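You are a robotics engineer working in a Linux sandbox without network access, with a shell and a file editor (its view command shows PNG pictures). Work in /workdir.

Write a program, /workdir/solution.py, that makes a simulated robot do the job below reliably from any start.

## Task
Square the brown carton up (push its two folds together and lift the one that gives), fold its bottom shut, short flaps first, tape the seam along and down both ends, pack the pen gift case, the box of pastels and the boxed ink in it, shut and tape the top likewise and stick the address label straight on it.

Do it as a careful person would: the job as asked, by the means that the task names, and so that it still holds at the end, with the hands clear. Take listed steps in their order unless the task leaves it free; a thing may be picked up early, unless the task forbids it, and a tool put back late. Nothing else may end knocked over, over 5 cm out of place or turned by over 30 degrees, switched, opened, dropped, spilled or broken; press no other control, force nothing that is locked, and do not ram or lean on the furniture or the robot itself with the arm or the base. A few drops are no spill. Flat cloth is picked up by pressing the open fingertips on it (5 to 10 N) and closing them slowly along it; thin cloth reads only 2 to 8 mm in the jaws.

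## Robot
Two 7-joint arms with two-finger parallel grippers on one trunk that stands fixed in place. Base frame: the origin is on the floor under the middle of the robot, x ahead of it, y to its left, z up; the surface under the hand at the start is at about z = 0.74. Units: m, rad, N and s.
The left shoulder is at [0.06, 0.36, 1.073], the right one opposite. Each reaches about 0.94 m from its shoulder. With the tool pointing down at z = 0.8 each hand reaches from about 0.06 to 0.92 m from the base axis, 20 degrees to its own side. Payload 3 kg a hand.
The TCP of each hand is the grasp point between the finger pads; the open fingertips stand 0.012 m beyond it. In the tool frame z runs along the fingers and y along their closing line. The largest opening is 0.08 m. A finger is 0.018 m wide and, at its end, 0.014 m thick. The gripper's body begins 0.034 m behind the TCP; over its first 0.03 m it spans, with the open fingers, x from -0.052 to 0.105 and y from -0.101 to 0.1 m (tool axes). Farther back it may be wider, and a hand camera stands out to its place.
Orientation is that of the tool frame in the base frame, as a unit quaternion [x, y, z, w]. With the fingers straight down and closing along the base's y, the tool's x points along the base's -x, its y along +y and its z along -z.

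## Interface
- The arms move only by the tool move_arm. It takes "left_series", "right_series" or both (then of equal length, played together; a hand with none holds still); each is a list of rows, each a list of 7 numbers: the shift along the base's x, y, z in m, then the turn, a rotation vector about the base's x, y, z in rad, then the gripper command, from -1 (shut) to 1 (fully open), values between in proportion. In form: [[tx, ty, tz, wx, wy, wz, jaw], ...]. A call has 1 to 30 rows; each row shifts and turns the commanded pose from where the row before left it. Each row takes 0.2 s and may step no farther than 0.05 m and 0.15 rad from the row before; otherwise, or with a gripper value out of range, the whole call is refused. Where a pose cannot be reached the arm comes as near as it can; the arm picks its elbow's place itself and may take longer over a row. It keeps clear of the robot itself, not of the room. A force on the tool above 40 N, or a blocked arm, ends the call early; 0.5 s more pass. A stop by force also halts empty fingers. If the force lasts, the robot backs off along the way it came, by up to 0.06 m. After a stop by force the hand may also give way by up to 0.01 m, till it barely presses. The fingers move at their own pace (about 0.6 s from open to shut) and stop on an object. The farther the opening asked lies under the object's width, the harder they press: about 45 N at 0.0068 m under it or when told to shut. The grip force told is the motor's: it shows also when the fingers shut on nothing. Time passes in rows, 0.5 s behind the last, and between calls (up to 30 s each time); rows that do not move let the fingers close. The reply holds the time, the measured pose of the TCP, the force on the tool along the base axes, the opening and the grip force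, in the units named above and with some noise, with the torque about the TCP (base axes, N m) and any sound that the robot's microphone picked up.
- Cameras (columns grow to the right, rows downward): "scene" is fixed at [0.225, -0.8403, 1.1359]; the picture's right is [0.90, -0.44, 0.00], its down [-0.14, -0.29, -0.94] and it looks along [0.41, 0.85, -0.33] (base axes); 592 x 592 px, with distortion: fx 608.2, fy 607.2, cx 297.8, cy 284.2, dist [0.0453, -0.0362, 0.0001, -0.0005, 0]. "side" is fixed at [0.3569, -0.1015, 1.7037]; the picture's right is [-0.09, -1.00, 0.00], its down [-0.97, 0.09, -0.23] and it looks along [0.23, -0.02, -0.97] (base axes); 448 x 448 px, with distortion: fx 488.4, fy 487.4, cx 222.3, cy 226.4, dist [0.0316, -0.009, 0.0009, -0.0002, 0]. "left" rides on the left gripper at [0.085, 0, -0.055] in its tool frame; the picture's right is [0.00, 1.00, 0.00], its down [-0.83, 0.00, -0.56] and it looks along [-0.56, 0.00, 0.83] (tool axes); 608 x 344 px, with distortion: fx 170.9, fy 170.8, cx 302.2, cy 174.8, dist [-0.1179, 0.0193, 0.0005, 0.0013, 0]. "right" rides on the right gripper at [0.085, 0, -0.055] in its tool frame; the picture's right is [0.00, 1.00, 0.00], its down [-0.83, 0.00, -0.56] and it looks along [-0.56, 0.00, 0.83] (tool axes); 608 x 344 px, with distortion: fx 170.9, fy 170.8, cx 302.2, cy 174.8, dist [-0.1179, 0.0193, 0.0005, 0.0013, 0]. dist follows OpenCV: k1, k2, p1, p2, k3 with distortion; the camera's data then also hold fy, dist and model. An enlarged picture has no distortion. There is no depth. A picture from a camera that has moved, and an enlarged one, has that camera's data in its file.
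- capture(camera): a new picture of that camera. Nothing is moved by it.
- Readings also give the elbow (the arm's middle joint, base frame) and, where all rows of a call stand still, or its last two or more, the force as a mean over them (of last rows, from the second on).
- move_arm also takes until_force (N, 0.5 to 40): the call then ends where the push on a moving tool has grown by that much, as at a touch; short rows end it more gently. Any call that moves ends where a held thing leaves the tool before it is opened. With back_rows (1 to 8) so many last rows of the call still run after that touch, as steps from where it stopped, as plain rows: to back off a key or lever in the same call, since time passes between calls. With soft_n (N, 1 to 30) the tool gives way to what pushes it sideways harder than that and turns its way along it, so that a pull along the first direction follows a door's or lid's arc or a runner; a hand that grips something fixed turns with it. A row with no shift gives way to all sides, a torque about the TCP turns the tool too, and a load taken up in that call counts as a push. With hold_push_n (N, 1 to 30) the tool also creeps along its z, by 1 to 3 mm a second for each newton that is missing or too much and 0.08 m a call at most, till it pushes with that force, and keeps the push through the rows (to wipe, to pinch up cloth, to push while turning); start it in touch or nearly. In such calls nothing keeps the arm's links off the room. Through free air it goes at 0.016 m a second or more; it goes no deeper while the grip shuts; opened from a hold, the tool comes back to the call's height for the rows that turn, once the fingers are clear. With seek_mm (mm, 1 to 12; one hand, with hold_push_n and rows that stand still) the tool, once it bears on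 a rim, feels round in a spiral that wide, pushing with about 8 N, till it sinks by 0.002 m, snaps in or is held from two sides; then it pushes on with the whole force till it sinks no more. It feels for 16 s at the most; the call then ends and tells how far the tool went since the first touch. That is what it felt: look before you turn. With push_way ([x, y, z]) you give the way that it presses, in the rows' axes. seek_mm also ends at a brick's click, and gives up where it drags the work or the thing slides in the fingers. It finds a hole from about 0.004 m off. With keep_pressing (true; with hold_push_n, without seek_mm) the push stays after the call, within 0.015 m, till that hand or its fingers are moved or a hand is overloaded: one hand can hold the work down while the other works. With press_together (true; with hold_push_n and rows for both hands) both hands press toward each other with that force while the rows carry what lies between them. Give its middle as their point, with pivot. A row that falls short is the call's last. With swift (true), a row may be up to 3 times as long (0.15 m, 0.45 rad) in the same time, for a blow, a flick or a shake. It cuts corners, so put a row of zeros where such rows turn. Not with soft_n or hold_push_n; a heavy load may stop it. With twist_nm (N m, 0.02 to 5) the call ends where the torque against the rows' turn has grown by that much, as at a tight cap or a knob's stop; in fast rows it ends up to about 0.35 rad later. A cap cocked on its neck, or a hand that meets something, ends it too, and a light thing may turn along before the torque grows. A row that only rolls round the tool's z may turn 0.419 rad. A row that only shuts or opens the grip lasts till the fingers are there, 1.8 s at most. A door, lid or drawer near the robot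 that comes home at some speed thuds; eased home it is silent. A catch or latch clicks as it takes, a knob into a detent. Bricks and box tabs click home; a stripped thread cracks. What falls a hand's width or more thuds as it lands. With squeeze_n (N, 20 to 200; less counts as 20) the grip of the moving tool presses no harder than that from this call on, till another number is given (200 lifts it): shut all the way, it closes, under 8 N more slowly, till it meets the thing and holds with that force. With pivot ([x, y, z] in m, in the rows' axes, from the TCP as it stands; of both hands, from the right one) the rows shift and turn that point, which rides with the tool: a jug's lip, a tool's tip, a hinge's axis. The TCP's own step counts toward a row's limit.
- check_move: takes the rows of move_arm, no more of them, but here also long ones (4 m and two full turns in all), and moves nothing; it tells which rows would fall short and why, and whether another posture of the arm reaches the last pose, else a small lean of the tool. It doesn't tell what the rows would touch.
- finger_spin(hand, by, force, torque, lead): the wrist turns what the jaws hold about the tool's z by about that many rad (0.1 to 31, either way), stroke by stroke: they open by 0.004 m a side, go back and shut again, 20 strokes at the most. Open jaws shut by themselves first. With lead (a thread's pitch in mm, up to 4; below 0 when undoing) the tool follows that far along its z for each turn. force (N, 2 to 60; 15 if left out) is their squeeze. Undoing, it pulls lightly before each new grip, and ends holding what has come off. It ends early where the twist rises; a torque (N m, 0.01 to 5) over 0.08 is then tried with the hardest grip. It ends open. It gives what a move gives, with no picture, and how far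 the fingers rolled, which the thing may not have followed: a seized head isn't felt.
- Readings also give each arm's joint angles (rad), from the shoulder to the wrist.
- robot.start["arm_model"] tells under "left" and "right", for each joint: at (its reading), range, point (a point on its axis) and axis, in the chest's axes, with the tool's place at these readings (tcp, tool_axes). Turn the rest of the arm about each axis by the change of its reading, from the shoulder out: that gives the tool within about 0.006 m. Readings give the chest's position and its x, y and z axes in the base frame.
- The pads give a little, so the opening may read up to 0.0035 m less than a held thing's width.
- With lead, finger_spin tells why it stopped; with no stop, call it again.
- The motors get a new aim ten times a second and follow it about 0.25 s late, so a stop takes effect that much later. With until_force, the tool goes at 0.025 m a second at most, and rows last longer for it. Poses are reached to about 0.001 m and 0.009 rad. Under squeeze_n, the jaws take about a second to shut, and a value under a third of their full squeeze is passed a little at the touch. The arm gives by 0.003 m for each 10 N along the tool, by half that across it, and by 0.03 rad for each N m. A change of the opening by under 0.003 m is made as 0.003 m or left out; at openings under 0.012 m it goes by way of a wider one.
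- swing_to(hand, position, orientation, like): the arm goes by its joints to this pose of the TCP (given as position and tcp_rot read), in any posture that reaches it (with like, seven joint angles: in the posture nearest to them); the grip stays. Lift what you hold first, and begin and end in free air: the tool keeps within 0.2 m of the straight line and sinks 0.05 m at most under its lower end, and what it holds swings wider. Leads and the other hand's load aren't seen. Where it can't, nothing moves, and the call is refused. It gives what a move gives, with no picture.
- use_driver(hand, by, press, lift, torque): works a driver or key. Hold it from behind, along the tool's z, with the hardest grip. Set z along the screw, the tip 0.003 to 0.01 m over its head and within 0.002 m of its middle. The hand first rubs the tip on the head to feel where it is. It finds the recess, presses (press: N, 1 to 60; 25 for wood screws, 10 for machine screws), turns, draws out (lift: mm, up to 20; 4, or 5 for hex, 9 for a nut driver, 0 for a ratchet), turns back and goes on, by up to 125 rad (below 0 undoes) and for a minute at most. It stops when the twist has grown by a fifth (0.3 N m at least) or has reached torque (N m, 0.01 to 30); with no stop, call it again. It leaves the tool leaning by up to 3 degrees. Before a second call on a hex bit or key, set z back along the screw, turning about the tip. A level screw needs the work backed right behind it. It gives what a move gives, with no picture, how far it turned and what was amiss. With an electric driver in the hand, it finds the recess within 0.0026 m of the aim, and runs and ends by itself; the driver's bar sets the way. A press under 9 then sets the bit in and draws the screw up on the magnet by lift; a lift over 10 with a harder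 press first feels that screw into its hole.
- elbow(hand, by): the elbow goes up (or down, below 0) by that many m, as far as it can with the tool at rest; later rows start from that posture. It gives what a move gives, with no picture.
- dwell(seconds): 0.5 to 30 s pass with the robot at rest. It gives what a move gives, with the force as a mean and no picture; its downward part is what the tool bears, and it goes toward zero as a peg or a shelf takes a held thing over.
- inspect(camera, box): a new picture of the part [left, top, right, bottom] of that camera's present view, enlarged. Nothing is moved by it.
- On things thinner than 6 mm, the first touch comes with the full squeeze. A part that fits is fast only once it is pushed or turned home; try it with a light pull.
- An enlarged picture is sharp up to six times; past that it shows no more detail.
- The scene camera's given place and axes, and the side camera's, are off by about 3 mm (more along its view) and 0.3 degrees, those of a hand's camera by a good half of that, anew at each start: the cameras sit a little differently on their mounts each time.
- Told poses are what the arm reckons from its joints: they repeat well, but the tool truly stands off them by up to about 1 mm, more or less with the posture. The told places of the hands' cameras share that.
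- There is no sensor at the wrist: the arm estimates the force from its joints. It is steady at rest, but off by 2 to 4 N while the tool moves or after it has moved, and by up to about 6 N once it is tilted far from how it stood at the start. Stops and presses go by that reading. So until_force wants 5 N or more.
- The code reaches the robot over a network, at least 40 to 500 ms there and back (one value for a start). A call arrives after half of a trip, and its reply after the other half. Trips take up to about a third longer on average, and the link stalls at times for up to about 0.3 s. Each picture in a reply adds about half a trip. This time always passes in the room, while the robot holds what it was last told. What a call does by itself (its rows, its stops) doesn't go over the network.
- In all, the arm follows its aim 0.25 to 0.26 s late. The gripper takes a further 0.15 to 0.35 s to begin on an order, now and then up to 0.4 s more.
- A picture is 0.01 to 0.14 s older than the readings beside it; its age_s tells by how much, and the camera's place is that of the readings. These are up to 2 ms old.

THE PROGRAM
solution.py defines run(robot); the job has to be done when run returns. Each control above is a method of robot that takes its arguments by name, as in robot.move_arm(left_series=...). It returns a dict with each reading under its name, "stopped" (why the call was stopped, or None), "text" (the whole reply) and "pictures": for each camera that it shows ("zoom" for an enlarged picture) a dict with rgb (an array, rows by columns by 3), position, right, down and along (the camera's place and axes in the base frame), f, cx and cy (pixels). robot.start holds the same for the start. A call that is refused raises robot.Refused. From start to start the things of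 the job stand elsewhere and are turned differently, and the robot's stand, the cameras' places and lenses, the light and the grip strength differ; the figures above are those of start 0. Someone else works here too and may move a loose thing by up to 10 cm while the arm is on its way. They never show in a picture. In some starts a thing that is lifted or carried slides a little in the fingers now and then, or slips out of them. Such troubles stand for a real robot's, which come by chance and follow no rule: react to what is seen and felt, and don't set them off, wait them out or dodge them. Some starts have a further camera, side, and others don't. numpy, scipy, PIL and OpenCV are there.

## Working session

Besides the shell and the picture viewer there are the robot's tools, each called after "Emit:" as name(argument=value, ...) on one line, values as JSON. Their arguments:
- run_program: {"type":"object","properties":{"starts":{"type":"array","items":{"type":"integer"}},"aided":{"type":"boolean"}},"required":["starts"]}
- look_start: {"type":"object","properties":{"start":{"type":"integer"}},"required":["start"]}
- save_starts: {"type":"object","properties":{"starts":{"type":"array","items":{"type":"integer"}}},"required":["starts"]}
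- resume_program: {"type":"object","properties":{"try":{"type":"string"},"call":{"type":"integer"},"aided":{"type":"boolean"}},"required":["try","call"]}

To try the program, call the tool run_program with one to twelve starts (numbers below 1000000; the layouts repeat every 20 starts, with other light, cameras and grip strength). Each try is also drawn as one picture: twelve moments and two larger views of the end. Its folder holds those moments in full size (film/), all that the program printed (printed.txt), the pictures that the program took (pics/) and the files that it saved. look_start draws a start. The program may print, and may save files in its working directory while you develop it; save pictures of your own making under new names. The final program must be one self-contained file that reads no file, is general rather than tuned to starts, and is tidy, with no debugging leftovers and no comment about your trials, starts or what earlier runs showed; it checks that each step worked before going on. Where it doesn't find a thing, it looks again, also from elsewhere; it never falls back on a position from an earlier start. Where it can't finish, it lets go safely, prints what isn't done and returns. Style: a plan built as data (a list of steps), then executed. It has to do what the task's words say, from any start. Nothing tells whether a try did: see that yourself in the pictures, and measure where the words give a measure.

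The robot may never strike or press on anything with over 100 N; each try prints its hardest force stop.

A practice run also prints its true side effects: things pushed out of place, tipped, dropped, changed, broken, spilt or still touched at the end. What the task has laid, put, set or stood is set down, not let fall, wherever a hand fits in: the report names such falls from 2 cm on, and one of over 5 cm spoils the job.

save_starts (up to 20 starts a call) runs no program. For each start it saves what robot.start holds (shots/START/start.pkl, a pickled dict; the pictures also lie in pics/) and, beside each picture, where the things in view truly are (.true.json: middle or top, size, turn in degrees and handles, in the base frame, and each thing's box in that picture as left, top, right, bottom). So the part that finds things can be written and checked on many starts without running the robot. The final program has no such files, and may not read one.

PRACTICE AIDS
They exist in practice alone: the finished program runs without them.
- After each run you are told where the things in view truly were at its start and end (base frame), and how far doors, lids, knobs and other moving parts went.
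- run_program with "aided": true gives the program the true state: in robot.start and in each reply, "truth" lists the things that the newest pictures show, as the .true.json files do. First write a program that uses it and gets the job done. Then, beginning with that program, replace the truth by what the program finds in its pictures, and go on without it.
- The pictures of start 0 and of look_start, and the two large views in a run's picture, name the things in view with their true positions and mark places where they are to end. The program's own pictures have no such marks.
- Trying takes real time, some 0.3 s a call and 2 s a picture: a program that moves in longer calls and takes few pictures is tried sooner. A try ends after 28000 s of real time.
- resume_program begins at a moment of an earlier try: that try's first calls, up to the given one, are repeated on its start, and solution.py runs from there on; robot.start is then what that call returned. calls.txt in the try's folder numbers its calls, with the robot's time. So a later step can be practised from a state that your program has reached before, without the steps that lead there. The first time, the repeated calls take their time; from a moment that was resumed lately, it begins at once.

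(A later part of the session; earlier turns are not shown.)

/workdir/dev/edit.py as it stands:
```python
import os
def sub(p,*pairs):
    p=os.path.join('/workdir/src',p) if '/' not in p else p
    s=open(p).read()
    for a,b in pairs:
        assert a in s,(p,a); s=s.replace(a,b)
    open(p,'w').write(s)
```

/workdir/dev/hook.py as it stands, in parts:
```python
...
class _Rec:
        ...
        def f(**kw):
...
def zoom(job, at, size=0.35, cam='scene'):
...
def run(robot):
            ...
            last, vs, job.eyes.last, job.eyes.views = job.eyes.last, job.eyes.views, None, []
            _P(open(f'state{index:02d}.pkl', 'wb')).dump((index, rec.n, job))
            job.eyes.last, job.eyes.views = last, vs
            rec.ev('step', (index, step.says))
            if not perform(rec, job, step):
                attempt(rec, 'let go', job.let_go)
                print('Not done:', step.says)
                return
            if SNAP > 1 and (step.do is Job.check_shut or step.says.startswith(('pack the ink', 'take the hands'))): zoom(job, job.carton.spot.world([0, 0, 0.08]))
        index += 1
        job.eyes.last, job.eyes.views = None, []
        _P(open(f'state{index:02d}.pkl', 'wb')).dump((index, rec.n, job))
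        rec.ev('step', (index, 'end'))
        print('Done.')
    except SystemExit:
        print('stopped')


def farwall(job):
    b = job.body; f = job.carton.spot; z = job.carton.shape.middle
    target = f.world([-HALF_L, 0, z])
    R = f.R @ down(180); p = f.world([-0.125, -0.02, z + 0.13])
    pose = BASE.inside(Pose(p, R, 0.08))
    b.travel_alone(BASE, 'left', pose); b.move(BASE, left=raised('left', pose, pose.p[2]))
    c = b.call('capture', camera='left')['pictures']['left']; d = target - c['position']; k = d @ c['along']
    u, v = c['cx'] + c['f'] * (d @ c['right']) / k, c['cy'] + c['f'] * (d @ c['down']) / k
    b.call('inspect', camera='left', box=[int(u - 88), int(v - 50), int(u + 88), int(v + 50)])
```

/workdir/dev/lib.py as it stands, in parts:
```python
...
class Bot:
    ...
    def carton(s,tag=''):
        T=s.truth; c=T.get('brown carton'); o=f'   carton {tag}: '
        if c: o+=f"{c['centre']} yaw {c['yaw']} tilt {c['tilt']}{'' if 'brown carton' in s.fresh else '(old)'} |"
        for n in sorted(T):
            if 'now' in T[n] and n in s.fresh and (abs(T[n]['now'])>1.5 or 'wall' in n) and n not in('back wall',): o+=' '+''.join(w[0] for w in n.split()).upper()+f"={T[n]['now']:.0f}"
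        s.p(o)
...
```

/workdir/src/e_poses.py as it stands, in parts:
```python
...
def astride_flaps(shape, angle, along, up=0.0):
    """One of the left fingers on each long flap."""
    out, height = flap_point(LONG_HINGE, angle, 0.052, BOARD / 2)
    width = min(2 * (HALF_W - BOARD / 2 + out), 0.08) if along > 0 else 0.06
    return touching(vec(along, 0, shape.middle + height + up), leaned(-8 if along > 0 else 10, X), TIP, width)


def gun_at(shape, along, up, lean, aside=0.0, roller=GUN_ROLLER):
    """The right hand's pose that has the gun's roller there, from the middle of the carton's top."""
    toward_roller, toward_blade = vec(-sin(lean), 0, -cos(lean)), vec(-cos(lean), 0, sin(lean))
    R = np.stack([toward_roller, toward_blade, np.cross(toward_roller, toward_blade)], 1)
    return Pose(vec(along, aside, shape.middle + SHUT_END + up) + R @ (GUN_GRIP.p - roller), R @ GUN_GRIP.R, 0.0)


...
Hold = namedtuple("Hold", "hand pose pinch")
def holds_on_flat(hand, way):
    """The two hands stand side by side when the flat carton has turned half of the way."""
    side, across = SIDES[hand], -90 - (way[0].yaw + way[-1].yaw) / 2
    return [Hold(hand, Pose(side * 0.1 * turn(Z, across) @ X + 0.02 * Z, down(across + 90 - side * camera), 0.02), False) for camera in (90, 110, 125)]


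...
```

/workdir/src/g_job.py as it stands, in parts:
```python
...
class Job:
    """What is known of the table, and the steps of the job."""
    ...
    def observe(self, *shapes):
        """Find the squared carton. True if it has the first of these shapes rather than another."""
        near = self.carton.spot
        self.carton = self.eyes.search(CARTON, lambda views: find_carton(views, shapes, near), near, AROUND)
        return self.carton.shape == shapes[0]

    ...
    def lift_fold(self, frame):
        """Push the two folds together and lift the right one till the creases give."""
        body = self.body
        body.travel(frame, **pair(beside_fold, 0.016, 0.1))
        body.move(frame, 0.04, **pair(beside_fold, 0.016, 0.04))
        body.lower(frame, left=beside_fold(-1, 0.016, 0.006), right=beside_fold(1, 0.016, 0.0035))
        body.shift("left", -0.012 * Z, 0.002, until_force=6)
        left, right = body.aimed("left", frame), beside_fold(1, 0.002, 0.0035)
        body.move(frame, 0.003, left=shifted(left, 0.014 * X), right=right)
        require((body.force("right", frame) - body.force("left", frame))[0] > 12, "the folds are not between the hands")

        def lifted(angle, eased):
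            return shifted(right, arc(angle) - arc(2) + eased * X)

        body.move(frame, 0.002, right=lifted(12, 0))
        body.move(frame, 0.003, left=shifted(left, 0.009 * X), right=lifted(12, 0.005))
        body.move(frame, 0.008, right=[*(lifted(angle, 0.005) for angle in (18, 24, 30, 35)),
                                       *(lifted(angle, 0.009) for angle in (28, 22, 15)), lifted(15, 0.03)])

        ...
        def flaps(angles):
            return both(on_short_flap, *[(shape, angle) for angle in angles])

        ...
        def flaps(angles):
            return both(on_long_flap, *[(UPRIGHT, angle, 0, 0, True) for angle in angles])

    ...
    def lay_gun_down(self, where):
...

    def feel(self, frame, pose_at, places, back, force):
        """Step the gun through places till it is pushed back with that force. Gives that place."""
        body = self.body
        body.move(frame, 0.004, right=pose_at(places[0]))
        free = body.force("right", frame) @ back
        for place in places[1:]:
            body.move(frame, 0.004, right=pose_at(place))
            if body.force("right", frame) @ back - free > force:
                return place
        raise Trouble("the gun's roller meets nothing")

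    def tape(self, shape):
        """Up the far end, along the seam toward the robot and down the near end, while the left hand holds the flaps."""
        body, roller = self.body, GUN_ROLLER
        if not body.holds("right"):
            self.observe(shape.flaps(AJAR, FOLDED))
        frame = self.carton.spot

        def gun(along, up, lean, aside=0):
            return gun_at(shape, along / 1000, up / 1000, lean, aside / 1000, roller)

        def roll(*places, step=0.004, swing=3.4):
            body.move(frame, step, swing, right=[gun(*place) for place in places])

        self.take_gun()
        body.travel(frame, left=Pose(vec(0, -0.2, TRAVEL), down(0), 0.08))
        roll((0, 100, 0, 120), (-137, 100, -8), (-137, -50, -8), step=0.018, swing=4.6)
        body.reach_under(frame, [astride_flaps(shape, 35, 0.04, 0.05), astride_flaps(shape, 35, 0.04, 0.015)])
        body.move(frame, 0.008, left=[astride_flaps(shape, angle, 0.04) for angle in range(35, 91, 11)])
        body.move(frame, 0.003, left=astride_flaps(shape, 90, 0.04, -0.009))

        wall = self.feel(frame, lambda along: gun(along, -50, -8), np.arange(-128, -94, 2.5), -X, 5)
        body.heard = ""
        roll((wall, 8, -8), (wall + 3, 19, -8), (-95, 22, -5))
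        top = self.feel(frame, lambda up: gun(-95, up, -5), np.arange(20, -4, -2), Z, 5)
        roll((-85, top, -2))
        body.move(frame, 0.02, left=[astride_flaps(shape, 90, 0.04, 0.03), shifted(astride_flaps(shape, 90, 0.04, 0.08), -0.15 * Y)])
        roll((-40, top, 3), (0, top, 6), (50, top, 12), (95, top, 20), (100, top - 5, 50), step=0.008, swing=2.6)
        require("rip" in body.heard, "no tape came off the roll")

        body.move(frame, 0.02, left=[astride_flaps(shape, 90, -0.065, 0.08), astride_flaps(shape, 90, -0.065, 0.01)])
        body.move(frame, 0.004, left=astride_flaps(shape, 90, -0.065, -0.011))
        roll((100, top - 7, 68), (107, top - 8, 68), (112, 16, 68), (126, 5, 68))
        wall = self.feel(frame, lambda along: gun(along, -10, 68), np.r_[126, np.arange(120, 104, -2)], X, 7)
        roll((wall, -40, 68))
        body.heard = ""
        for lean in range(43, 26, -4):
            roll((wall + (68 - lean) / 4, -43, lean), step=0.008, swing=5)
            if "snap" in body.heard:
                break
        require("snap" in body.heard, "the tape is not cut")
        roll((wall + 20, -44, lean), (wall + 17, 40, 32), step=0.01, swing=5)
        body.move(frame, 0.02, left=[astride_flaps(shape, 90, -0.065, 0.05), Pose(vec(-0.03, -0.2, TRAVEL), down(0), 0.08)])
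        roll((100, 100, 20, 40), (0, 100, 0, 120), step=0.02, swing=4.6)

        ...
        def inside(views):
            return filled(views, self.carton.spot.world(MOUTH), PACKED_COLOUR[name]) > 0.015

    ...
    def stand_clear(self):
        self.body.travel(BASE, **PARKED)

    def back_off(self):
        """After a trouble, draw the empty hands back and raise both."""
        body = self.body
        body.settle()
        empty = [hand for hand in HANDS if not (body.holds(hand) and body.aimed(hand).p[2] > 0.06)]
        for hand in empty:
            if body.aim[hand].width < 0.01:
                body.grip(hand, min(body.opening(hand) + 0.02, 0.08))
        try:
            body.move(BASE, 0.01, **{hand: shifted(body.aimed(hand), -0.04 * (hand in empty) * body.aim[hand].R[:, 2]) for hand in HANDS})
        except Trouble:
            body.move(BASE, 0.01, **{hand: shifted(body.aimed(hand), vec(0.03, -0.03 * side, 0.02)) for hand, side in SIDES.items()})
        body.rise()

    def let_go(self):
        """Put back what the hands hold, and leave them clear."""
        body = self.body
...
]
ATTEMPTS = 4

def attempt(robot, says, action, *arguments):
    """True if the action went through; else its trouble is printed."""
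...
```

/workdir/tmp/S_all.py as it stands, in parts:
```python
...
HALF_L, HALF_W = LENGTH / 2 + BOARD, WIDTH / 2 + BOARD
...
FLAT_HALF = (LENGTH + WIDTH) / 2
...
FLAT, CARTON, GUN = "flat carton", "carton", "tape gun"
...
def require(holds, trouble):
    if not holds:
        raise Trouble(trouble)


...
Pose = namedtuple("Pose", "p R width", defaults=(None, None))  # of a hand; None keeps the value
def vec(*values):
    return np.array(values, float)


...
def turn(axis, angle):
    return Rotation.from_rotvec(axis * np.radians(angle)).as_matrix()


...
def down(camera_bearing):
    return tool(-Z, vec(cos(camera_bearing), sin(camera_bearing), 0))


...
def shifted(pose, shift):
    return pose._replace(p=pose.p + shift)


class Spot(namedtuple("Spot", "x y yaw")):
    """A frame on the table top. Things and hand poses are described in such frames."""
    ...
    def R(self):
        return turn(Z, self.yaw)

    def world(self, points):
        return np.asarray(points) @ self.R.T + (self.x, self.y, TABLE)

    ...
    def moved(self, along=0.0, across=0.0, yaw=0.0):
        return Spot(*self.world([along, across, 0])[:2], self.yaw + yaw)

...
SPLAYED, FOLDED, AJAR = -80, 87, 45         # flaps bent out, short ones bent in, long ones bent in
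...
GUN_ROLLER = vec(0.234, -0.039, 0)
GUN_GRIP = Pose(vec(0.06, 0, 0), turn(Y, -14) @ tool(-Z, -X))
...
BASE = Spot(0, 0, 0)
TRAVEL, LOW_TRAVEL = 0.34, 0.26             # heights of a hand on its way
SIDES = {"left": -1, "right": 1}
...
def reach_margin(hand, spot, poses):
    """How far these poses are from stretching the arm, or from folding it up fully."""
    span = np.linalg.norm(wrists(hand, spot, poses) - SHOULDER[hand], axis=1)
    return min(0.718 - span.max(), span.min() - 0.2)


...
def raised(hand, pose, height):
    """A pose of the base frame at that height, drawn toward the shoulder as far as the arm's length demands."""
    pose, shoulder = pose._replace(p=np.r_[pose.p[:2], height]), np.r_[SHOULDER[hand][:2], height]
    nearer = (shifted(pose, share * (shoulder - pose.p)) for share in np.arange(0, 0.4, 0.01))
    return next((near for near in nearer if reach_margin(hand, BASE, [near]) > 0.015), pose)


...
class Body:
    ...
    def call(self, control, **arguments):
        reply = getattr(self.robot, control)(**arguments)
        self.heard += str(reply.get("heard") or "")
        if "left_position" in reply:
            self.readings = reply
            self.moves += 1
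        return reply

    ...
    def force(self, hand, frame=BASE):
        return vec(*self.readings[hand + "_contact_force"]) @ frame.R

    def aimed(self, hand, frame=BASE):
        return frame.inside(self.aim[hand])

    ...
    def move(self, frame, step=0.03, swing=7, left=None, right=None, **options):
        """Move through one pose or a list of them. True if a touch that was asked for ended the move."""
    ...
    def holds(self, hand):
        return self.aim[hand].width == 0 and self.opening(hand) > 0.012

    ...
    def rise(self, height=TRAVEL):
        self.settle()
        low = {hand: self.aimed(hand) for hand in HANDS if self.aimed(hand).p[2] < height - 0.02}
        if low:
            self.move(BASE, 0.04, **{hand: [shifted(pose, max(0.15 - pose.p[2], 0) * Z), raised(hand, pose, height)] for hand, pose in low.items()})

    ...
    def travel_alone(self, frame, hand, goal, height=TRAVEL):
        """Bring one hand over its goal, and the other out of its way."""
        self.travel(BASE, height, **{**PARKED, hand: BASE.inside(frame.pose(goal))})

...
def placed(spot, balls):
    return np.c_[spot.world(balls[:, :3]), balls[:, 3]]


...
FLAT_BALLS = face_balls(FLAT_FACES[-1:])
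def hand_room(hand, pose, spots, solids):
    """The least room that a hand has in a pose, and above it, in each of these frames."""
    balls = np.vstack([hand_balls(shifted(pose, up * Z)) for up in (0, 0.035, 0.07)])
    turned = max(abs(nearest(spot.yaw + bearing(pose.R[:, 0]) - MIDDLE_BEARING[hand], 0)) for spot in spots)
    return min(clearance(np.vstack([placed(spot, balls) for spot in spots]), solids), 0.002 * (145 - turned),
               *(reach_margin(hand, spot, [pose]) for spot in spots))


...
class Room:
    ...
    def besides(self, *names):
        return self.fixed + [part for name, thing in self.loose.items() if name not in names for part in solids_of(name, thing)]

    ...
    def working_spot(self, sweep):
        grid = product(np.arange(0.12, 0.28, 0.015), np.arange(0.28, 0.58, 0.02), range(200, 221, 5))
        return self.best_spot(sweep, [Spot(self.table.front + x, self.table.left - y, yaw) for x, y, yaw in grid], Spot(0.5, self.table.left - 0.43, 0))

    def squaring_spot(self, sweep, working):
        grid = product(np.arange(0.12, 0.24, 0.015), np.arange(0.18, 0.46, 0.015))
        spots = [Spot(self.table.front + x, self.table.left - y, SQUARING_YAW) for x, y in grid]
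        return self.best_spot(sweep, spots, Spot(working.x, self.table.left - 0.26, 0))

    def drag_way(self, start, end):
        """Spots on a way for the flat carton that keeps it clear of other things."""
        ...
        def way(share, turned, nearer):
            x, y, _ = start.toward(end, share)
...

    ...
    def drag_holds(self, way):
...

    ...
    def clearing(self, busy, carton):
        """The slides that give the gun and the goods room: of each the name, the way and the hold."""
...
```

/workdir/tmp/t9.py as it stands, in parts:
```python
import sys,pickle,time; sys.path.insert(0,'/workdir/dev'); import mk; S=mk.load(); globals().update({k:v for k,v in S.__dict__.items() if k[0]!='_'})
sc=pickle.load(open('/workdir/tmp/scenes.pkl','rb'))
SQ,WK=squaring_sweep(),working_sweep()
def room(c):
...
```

```bash
cd /workdir && cat > tmp/e1.py <<'EOF'
import sys; sys.path.insert(0,'/workdir/dev')
from edit import sub
s=open('/workdir/src/g_job.py').read()
a=s.index('    def feel(self'); b=s.index('    def tape(self')
s=s[:a]+'''    def feel(self, frame, pose_at, places, back, force):
        """Step the gun through places till it is pushed back with that force. Gives the place that it came to."""
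        pushes = []
        for place in places:
            self.body.move(frame, 0.004, right=pose_at(place))
            push = self.body.force("right", frame) @ back
            if pushes and push - np.median(pushes[:4]) > force:
                break
            pushes.append(push)
        return place

'''+s[b:]
open('/workdir/src/g_job.py','w').write(s)
sub('g_job.py',
('''np.arange(-128, -94, 2.5), -X, 5)
''','''np.arange(-128, -94, 2.5), -X, 2.4) + 2.5
        require(wall < -94, "the gun's roller meets nothing")
'''),
('np.arange(20, -4, -2), Z, 5)','np.arange(20, -1, -2), Z, 5)'),
('np.r_[126, np.arange(120, 104, -2)], X, 7)','np.r_[126, np.arange(122, 109, -2)], X, 3) - 3'),
('''        body, roller = self.body, GUN_ROLLER
        if not body.holds("right"):
            self.observe(shape.flaps(AJAR, FOLDED))
''','''        body = self.body
        if body.holds("right"):
            self.lay_gun_down("aside")
        self.observe(shape.flaps(AJAR, FOLDED))
'''),
('aside / 1000, roller)','aside / 1000)'),
('''            body.move(BASE, 0.01, **{hand: shifted(body.aimed(hand), vec(0.03, -0.03 * side, 0.02)) for hand, side in SIDES.items()})
        body.rise()
''','''            body.move(BASE, 0.01, **{hand: shifted(body.aimed(hand), vec(0.03, -0.03 * side, 0.02)) for hand, side in SIDES.items()})
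        if body.holds("right") and body.aim["right"].R[2, 2] > -0.5:
            self.withdraw_gun()
        body.rise()
'''),
('''    def tape(self, shape):''','''    def withdraw_gun(self):
        """The left hand makes way; then the gun goes up and aside."""
        body, frame, shape = self.body, self.carton.spot, self.carton.shape
        body.move(frame, 0.02, left=[shifted(body.aimed("left", frame), 0.05 * Z), BESIDE_GUN])
        body.move(frame, 0.02, 4.6, right=[shifted(body.aimed("right", frame), 0.04 * Z), gun_at(shape, 0, 0.1, 0, 0.12)])

    def tape(self, shape):'''),
('''        body.move(frame, 0.02, left=[astride_flaps(shape, 90, -0.065, 0.05), Pose(vec(-0.03, -0.2, TRAVEL), down(0), 0.08)])
''','''        body.move(frame, 0.02, left=[astride_flaps(shape, 90, -0.065, 0.05), BESIDE_GUN])
'''),
('left=Pose(vec(0, -0.2, TRAVEL), down(0), 0.08))','left=BESIDE_GUN)'),
('ATTEMPTS = 4','ATTEMPTS = 5'))
sub('e_poses.py',
('def gun_at(shape, along, up, lean, aside=0.0, roller=GUN_ROLLER):','BESIDE_GUN = Pose(vec(-0.015, -0.2, TRAVEL), down(0), 0.08)\n\n\ndef gun_at(shape, along, up, lean, aside=0.0):'),
('(GUN_GRIP.p - roller)','(GUN_GRIP.p - GUN_ROLLER)'),
('''    return [Hold(hand, Pose(side * 0.1 * turn(Z, across) @ X + 0.02 * Z, down(across + 90 - side * camera), 0.02), False) for camera in (90, 110, 125)]''',
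'''    point = np.clip((0.03 + side * 0.125) * turn(Z, across) @ X, (-1, -0.1, 0), (1, 0.1, 0)) + 0.02 * Z
    return [Hold(hand, Pose(point, down(across + 90 - side * camera), 0.02), False) for camera in (90, 110, 125, 70)]'''))
s=open('/workdir/dev/hook.py').read()
s=s[:s.index('def farwall')]+'''def ends(job):
    b = job.body; f = job.carton.spot; z = job.carton.shape.middle
    for hand, side in SIDES.items():
        target = f.world([side * HALF_L, 0, z + 0.015])
        pose = BASE.inside(f.pose(Pose(vec(side * 0.115, 0, z + 0.11), down(90 - 90 * side), 0.08)))
        b.travel_alone(BASE, hand, pose); b.move(BASE, **{hand: raised(hand, pose, pose.p[2])})
        c = b.call('capture', camera=hand)['pictures'][hand]; d = target - c['position']; k = d @ c['along']
        u, v = c['cx'] + c['f'] * (d @ c['right']) / k, c['cy'] + c['f'] * (d @ c['down']) / k
        b.call('inspect', camera=hand, box=[int(u - 88), int(v - 50), int(u + 88), int(v + 50)])
    job.stand_clear()
'''
s=s.replace('''(step.do is Job.check_shut or step.says.startswith(('pack the ink', 'take the hands'))): zoom(job, job.carton.spot.world([0, 0, 0.08]))''','''step.do is Job.check_shut: attempt(rec, 'ends', ends, job)''')
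open('/workdir/dev/hook.py','w').write(s)
EOF
python tmp/e1.py; python tmp/e2.py >/dev/null 2>&1; cat > tmp/e2.py <<'EOF'
import sys; sys.path.insert(0,'/workdir/tmp')
from t9 import *
for s,c in sc.items():
    r=room(c); wk=r.working_spot(WK); sq=r.squaring_spot(SQ,wk); fl=Spot(*c['fl']); goal=sq.moved(FLAT_HALF); way=[fl]+r.drag_way(fl,goal)
    busy=np.vstack([placed(sq,SQ.low),placed(wk,WK.low)]+[placed(p,FLAT_BALLS) for p in way[1:]])
    for n,w,h in r.clearing(busy,wk): r.loose[n]=r.loose[n]._replace(spot=w[-1])
    print(s,[(round(1000*hand_room(h.hand,h.pose,way,r.besides(FLAT))),round(1000*min(reach_margin(h.hand,p,[h.pose]) for p in way))) for h in r.drag_holds(way)],end=' ')
EOF
python tmp/e2.py
```

```text
0 [(39, 77), (21, 148)] 1 [(20, 20), (63, 165)] 2 [(29, 150), (50, 77)] 3 [(28, 86), (58, 134)] 4 [(34, 121), (110, 120)] 5 [(21, 218), (73, 73)] 6 [(29, 29), (23, 213)] 7 [(21, 201), (61, 61)] 8 [(49, 66), (74, 74)] 9 [(33, 101), (113, 150)] 10 [(35, 92), (74, 126)] 11 [(11, 11), (43, 165)] 12 [(83, 191), (88, 131)] 13 [(-5, -5), (17, 142)] 14 [(55, 100), (84, 159)] 15 [(66, 74), (27, 145)] 16 [(53, 65), (96, 203)] 17 [(72, 89), (119, 122)] 18 [(32, 74), (42, 115)] 19 [(23, 23), (73, 180)] 
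```

```bash
cd /workdir && cat > tmp/e1.py <<'EOF'
import sys; sys.path.insert(0,'/workdir/dev')
from edit import sub
sub('e_poses.py',
('''    point = np.clip((0.03 + side * 0.125) * turn(Z, across) @ X, (-1, -0.1, 0), (1, 0.1, 0)) + 0.02 * Z
    return [Hold(hand, Pose(point, down(across + 90 - side * camera), 0.02), False) for camera in (90, 110, 125, 70)]''',
'''    points = [np.clip((offset + side * 0.125) * turn(Z, across) @ X, (-1, -0.1, 0), (1, 0.1, 0)) + 0.02 * Z for offset in (0.03, 0)]
    return [Hold(hand, Pose(point, down(across + 90 - side * camera), 0.02), False) for point in points for camera in (90, 110, 125, 70)]'''))
EOF
python tmp/e1.py; dev/go snap=2
```

```text
(no output)
```

Emit:
run_program(starts=[24,28,39,23])

```text
start 24: the program ran to its end; ended at 981 s after 467 calls; force stops 0; side effects: none; picture: runs/115_start24/film.png
truly, at the start (base frame, m): brown carton middle [0.422, -0.187, 0.742], turned -80.0 degrees; pen gift case middle [0.399, 0.021, 0.753], turned -98.0 degrees; brown carton inside top [0.38, -0.194, 0.813], turned -80.0 degrees; box of pastels middle [0.507, 0.076, 0.752], turned -27.0 degrees; boxed ink middle [0.508, -0.017, 0.766], turned -173.0 degrees; address label middle [0.667, 0.051, 0.815], turned -112.0 degrees; brown carton back top flap middle [0.528, -0.31, 0.751], turned to 0.0 degrees (shut 90.0, open 0.0); brown carton right top flap middle [0.53, -0.345, 0.744], turned to -0.0 degrees (shut 90.0, open 0.0); brown carton back wall middle [0.446, -0.324, 0.751], turned to 178.0 degrees (shut 90.0, open 0.0); brown carton right wall middle [0.452, -0.359, 0.744], turned to 2.0 degrees (shut 90.0, open 0.0); carton leaflet middle [0.739, -0.288, 0.873], turned -88.0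 degrees; brown carton front top flap middle [0.504, -0.172, 0.742], turned to 0.0 degrees (shut 90.0, open 0.0); brown carton back bottom flap middle [0.363, -0.339, 0.751], turned to 0.0 degrees (shut 90.0, open 0.0); label feeder middle [0.691, 0.041, 0.777], turned -112.0 degrees; brown carton right bottom flap middle [0.373, -0.373, 0.744], turned to -0.0 degrees (shut 90.0, open 0.0); brown carton left top flap middle [0.494, -0.138, 0.748], turned to 0.0 degrees (shut 90.0, open 0.0)
truly, at the end (base frame, m): brown carton middle [0.39, -0.259, 0.79], turned 30.0 degrees; pen gift case middle [0.432, -0.355, 0.76], turned 42.0 degrees; brown carton inside top [0.426, -0.321, 0.748], turned 30.0 degrees; box of pastels middle [0.396, -0.315, 0.758], turned 43.0 degrees; boxed ink middle [0.421, -0.302, 0.798], turned -151.0 degrees; address label middle [0.472, -0.274, 0.84], turned -65.0 degrees; brown carton back top flap middle [0.448, -0.35, 0.838], turned to 90.3 degrees (shut 90.0, open 0.0); brown carton left top flap middle [0.366, -0.355, 0.834], turned to 90.0 degrees (shut 90.0, open 0.0); brown carton back wall middle [0.466, -0.381, 0.79], turned to 91.6 degrees (shut 90.0, open 0.0); brown carton left wall middle [0.336, -0.374, 0.79], turned to 88.4 degrees (shut 90.0, open 0.0); brown carton front top flap middle [0.408, -0.29, 0.838], turned to 90.0 degrees (shut 90.0, open 0.0); blue tape gun middle [0.609, -0.585, 0.769], turned 0.0 degrees; brown carton left bottom flap middle [0.366, -0.355, 0.745], turned to 89.7 degrees (shut 90.0, open 0.0); brown carton back bottom flap middle [0.448, -0.35, 0.742], turned to 90.0 degrees (shut 90.0, open 0.0); brown carton right wall middle [0.52, -0.266, 0.79], turned to 88.4 degrees (shut 90.0, open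 0.0); brown carton front bottom flap middle [0.408, -0.29, 0.742], turned to 90.0 degrees (shut 90.0, open 0.0)
truly, parts that move: brown carton back top flap turns from 90 (shut) to 0 (open) degrees: 0 at the start, -135.5 to 90.4 on the way, 90.3 at the end; brown carton right top flap turns from 90 (shut) to 0 (open) degrees: -0 at the start, -0 to 144.8 on the way, 90 at the end; brown carton back wall turns from 90 (shut) to 0 (open) degrees: 178 at the start, 45 to 178 on the way, 91.6 at the end; brown carton right wall turns from 90 (shut) to 0 (open) degrees: 2 at the start, 2 to 135 on the way, 88.4 at the end; brown carton front top flap turns from 90 (shut) to 0 (open) degrees: 0 at the start, -138.3 to 90.4 on the way, 90 at the end; brown carton back bottom flap turns from 90 (shut) to 0 (open) degrees: 0 at the start, -0.2 to 90.4 on the way, 90 at the end; brown carton right bottom flap turns from 90 (shut) to 0 (open) degrees: -0 at the start, -0 to 157.3 on the way, 89.7 at the end; brown carton left top flap turns from 90 (shut) to 0 (open) degrees: 0 at the start, -0.6 to 147.7 on the way, 90 at the end
Done.

start 28: the program ran to its end; ended at 697 s after 337 calls; force stops 0; side effects: none; picture: runs/115_start28/film.png
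truly, at the start (base frame, m): pen gift case middle [0.364, -0.022, 0.753], turned -94.0 degrees; brown carton inside top [0.428, -0.268, 0.813], turned -46.0 degrees; box of pastels middle [0.491, 0.041, 0.752], turned 95.0 degrees; boxed ink middle [0.459, -0.058, 0.766], turned 24.0 degrees; address label middle [0.612, 0.059, 0.815], turned -87.0 degrees; label feeder middle [0.638, 0.061, 0.777], turned -87.0 degrees; brown carton back bottom flap middle [0.496, -0.397, 0.751], turned to 0.0 degrees (shut 90.0, open 0.0); brown carton right bottom flap middle [0.523, -0.42, 0.744], turned to -0.0 degrees (shut 90.0, open 0.0); brown carton front bottom flap middle [0.398, -0.297, 0.742], turned to 0.0 degrees (shut 90.0, open 0.0); brown carton left bottom flap middle [0.376, -0.269, 0.748], turned to 0.0 degrees (shut 90.0, open 0.0); brown carton back wall middle [0.556, -0.339, 0.751], turned to 178.0 degrees (shut 90.0, open 0.0); blue tape gun middle [0.539, -0.566, 0.769], turned 12.0 degrees; brown carton left wall middle [0.434, -0.213, 0.748], turned to 2.0 degrees (shut 90.0, open 0.0); brown carton left top flap middle [0.491, -0.158, 0.748], turned to 0.0 degrees (shut 90.0, open 0.0); brown carton back top flap middle [0.616, -0.28, 0.751], turned to 0.0 degrees (shut 90.0, open 0.0); brown carton front top flap middle [0.518, -0.18, 0.742], turned to 0.0 degrees (shut 90.0, open 0.0)
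truly, at the end (base frame, m): brown carton middle [0.434, -0.286, 0.859], turned -122.0 degrees; pen gift case middle [0.365, -0.008, 0.753], turned -111.0 degrees; brown carton inside top [0.495, -0.324, 0.901], turned -122.0 degrees; box of pastels middle [0.493, 0.039, 0.752], turned 69.0 degrees; boxed ink middle [0.621, -0.058, 0.766], turned 24.0 degrees; address label middle [0.612, 0.059, 0.815], turned -87.0 degrees; brown carton right bottom flap middle [0.458, -0.385, 0.903], turned to 90.3 degrees (shut 90.0, open 0.0); brown carton right wall middle [0.439, -0.416, 0.859], turned to 89.5 degrees (shut 90.0, open 0.0); brown carton back bottom flap middle [0.534, -0.349, 0.932], turned to 46.3 degrees (shut 90.0, open 0.0); brown carton front bottom flap middle [0.459, -0.301, 0.929], turned to 53.2 degrees (shut 90.0, open 0.0); brown carton back wall middle [0.556, -0.363, 0.859], turned to 90.5 degrees (shut 90.0, open 0.0); brown carton right top flap middle [0.439, -0.415, 0.779], turned to 0.0 degrees (shut 90.0, open 0.0); blue tape gun middle [0.539, -0.565, 0.769], turned 13.0 degrees; brown carton left bottom flap middle [0.532, -0.264, 0.905], turned to 87.3 degrees (shut 90.0, open 0.0); brown carton back top flap middle [0.556, -0.362, 0.775], turned to 0.4 degrees (shut 90.0, open 0.0); brown carton front top flap middle [0.435, -0.287, 0.775], turned to 1.0 degrees (shut 90.0, open 0.0)
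truly, parts that move: brown carton back bottom flap turns from 90 (shut) to 0 (open) degrees: 0 at the start, -0.1 to 90.3 on the way, 46.3 at the end; brown carton right bottom flap turns from 90 (shut) to 0 (open) degrees: -0 at the start, -0 to 164.3 on the way, 90.3 at the end; brown carton front bottom flap turns from 90 (shut) to 0 (open) degrees: 0 at the start, 0 to 90.4 on the way, 53.2 at the end; brown carton left bottom flap turns from 90 (shut) to 0 (open) degrees: 0 at the start, 0 to 152.7 on the way, 87.3 at the end; brown carton back wall turns from 90 (shut) to 0 (open) degrees: 178 at the start, 45 to 178 on the way, 90.5 at the end; brown carton left wall turns from 90 (shut) to 0 (open) degrees: 2 at the start, 2 to 135 on the way, 89.5 at the end; brown carton left top flap turns from 90 (shut) to 0 (open) degrees: 0 at the start, 0 to 0 on the way, 0 at the end; brown carton back top flap turns from 90 (shut) to 0 (open) degrees: 0 at the start, 0 to 1.5 on the way, 0.4 at the end
tape the bottom: no tape came off the roll
tape the bottom: left hand out of reach, approached as far as the arm can: row 1 (row 1: the arm would meet
tape the bottom: right hand out of reach, approached as far as the arm can: row 21 (row 21: the arm is stre
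back off: right hand out of reach, approached as far as the arm can: row 1 (row 1: the arm is stretc
tape the bottom: right hand out of reach, approached as far as the arm can: row 23 (row 23: the arm is stre
back off: right hand out of reach, approached as far as the arm can: row 1 (row 1: the arm is stretc
tape the bottom: right hand out of reach, approached as far as the arm can: row 23 (row 23: the arm is stre
back off: right hand out of reach, approached as far as the arm can: row 1 (row 1: the arm is stretc
Not done: tape the bottom

start 39: the program ran to its end; ended at 705 s after 372 calls; force stops 0; side effects: none; picture: runs/115_start39/film.png
truly, at the start (base frame, m): brown carton middle [0.582, -0.252, 0.742], turned -124.0 degrees; pen gift case middle [0.419, 0.047, 0.753], turned 96.0 degrees; brown carton inside top [0.547, -0.228, 0.813], turned -124.0 degrees; box of pastels middle [0.516, 0.018, 0.752], turned 66.0 degrees; boxed ink middle [0.653, -0.064, 0.766], turned 116.0 degrees; address label middle [0.658, 0.081, 0.815], turned -89.0 degrees; label feeder middle [0.684, 0.081, 0.777], turned -89.0 degrees; brown carton back wall middle [0.504, -0.368, 0.751], turned to 178.0 degrees (shut 90.0, open 0.0); brown carton back bottom flap middle [0.435, -0.321, 0.751], turned to 0.0 degrees (shut 90.0, open 0.0); brown carton right bottom flap middle [0.418, -0.352, 0.744], turned to -0.0 degrees (shut 90.0, open 0.0); brown carton back top flap middle [0.574, -0.415, 0.751], turned to 0.0 degrees (shut 90.0, open 0.0); brown carton left bottom flap middle [0.536, -0.178, 0.748], turned to 0.0 degrees (shut 90.0, open 0.0); brown carton front bottom flap middle [0.513, -0.205, 0.742], turned to 0.0 degrees (shut 90.0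, open 0.0); brown carton left wall middle [0.602, -0.223, 0.748], turned to 2.0 degrees (shut 90.0, open 0.0); brown carton front top flap middle [0.652, -0.299, 0.742], turned to 0.0 degrees (shut 90.0, open 0.0); blue tape gun middle [0.565, -0.566, 0.769], turned 23.0 degrees
truly, at the end (base frame, m): brown carton middle [0.466, -0.197, 0.859], turned -147.0 degrees; pen gift case middle [0.427, 0.073, 0.753], turned 97.0 degrees; brown carton inside top [0.506, -0.257, 0.901], turned -147.0 degrees; box of pastels middle [0.52, 0.057, 0.752], turned 66.0 degrees; boxed ink middle [0.653, -0.064, 0.766], turned 116.0 degrees; address label middle [0.658, 0.081, 0.815], turned -89.0 degrees; brown carton right bottom flap middle [0.445, -0.298, 0.903], turned to 90.2 degrees (shut 90.0, open 0.0); brown carton right wall middle [0.415, -0.317, 0.859], turned to 88.4 degrees (shut 90.0, open 0.0); brown carton back bottom flap middle [0.523, -0.289, 0.907], turned to 90.3 degrees (shut 90.0, open 0.0); brown carton back wall middle [0.542, -0.319, 0.859], turned to 91.6 degrees (shut 90.0, open 0.0); blue tape gun middle [0.562, -0.563, 0.769], turned 24.0 degrees; brown carton front bottom flap middle [0.486, -0.227, 0.907], turned to 90.3 degrees (shut 90.0, open 0.0); brown carton right top flap middle [0.415, -0.317, 0.779], turned to 0.0 degrees (shut 90.0, open 0.0); brown carton back top flap middle [0.542, -0.319, 0.775], turned to 0.7 degrees (shut 90.0, open 0.0); brown carton left bottom flap middle [0.563, -0.218, 0.903], turned to 90.0 degrees (shut 90.0, open 0.0); label feeder middle [0.684, 0.081, 0.777], turned -89.0 degrees
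truly, parts that move: brown carton back wall turns from 90 (shut) to 0 (open) degrees: 178 at the start, 45 to 178 on the way, 91.6 at the end; brown carton back bottom flap turns from 90 (shut) to 0 (open) degrees: 0 at the start, 0 to 90.4 on the way, 90.3 at the end; brown carton right bottom flap turns from 90 (shut) to 0 (open) degrees: -0 at the start, -0 to 163.6 on the way, 90.2 at the end; brown carton back top flap turns from 90 (shut) to 0 (open) degrees: 0 at the start, 0 to 1.9 on the way, 0.7 at the end; brown carton left bottom flap turns from 90 (shut) to 0 (open) degrees: 0 at the start, 0 to 156.5 on the way, 90 at the end; brown carton front bottom flap turns from 90 (shut) to 0 (open) degrees: 0 at the start, 0 to 90.4 on the way, 90.3 at the end; brown carton left wall turns from 90 (shut) to 0 (open) degrees: 2 at the start, 2 to 135 on the way, 88.4 at the end; brown carton front top flap turns from 90 (shut) to 0 (open) degrees: 0 at the start, -0.2 to 1.5 on the way, 1.1 at the end
make room: the pen case did not slide along
tape the bottom: the tape is not cut
tape the bottom: left hand out of reach, approached as far as the arm can: row 1 (row 1: the arm would meet
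tape the bottom: left hand out of reach, approached as far as the arm can: row 1 (row 1: the arm would meet
tape the bottom: left hand out of reach, approached as far as the arm can: row 1 (row 1: the arm would meet
tape the bottom: left hand out of reach, approached as far as the arm can: row 1 (row 1: the arm would meet
Not done: tape the bottom

start 23: the program ran to its end; ended at 189 s after 58 calls; force stops 0; side effects: none; picture: runs/115_start23/film.png
truly, at the start (base frame, m): brown carton middle [0.556, -0.183, 0.742], turned -110.0 degrees; pen gift case middle [0.381, 0.051, 0.753], turned -110.0 degrees; brown carton inside top [0.516, -0.169, 0.813], turned -110.0 degrees; box of pastels middle [0.541, 0.152, 0.752], turned 157.0 degrees; boxed ink middle [0.476, 0.026, 0.766], turned 99.0 degrees; address label middle [0.605, 0.022, 0.815], turned -84.0 degrees; brown carton back top flap middle [0.586, -0.344, 0.751], turned to 0.0 degrees (shut 90.0, open 0.0); brown carton back wall middle [0.508, -0.315, 0.751], turned to 178.0 degrees (shut 90.0, open 0.0); brown carton front top flap middle [0.635, -0.212, 0.742], turned to 0.0 degrees (shut 90.0, open 0.0); brown carton left top flap middle [0.643, -0.178, 0.748], turned to 0.0 degrees (shut 90.0, open 0.0); brown carton left wall middle [0.568, -0.151, 0.748], turned to 2.0 degrees (shut 90.0, open 0.0); brown carton back bottom flap middle [0.429, -0.286, 0.751], turned to 0.0 degrees (shut 90.0, open 0.0); label feeder middle [0.631, 0.024, 0.777], turned -84.0 degrees; brown carton front bottom flap middle [0.477, -0.155, 0.742], turned to 0.0 degrees (shut 90.0, open 0.0); brown carton left bottom flap middle [0.493, -0.123, 0.748], turned to 0.0 degrees (shut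 90.0, open 0.0); carton leaflet middle [0.832, -0.168, 0.873], turned -84.0 degrees
truly, at the end (base frame, m): brown carton middle [0.556, -0.183, 0.742], turned -110.0 degrees; pen gift case middle [0.381, 0.051, 0.753], turned -110.0 degrees; brown carton inside top [0.516, -0.169, 0.813], turned -110.0 degrees; box of pastels middle [0.541, 0.152, 0.752], turned 157.0 degrees; boxed ink middle [0.544, -0.006, 0.766], turned 99.0 degrees; address label middle [0.605, 0.022, 0.815], turned -84.0 degrees; blue tape gun middle [0.635, -0.559, 0.769], turned 11.0 degrees; brown carton back wall middle [0.508, -0.315, 0.751], turned to 178.0 degrees (shut 90.0, open 0.0); brown carton back top flap middle [0.586, -0.344, 0.751], turned to 0.0 degrees (shut 90.0, open 0.0); brown carton back bottom flap middle [0.429, -0.286, 0.751], turned to 0.0 degrees (shut 90.0, open 0.0); label feeder middle [0.631, 0.024, 0.777], turned -84.0 degrees
truly, parts that move: brown carton back top flap turns from 90 (shut) to 0 (open) degrees: 0 at the start, 0 to 0 on the way, 0 at the end; brown carton back wall turns from 90 (shut) to 0 (open) degrees: 178 at the start, 178 to 178 on the way, 178 at the end; brown carton front top flap turns from 90 (shut) to 0 (open) degrees: 0 at the start, 0 to 0 on the way, 0 at the end; brown carton left top flap turns from 90 (shut) to 0 (open) degrees: 0 at the start, 0 to 0 on the way, 0 at the end; brown carton left wall turns from 90 (shut) to 0 (open) degrees: 2 at the start, 2 to 2 on the way, 2 at the end; brown carton back bottom flap turns from 90 (shut) to 0 (open) degrees: 0 at the start, 0 to 0 on the way, 0 at the end; brown carton front bottom flap turns from 90 (shut) to 0 (open) degrees: 0 at the start, 0 to 0 on the way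, 0 at the end; brown carton left bottom flap turns from 90 (shut) to 0 (open) degrees: 0 at the start, 0 to 0 on the way, 0 at the end
make room: the fingers shut on nothing
make room: the ink is not where it was
make room: something is in the fingers' way
make room: something is in the fingers' way
make room: something is in the fingers' way
Not done: make room
```

```bash
cd /workdir && ls && ls src dev && wc -l src/* && ls runs | tail -15
```

```text
dev
pics
runs
shots
solution.py
src
start0
tmp
dev:
__pycache__
arm.py
clear.py
edit.py
fl.py
go
hook.py
lay.py
lg.py
lib.py
mk.py
mv.py
ortho.py
pv.py
see
st.py
tile.py
tq.py
tr.py
tx.py

src:
a_base.py
b_vision.py
c_motion.py
d_find.py
e_poses.py
f_room.py
g_job.py
  207 src/a_base.py
  162 src/b_vision.py
  207 src/c_motion.py
  200 src/d_find.py
  197 src/e_poses.py
  207 src/f_room.py
  519 src/g_job.py
 1699 total
112_start15
113_start0
113_start1
113_start2
113_start9
114_start22
114_start24
114_start25
114_start28
114_start33
114_start39
115_start23
115_start24
115_start28
115_start39
```

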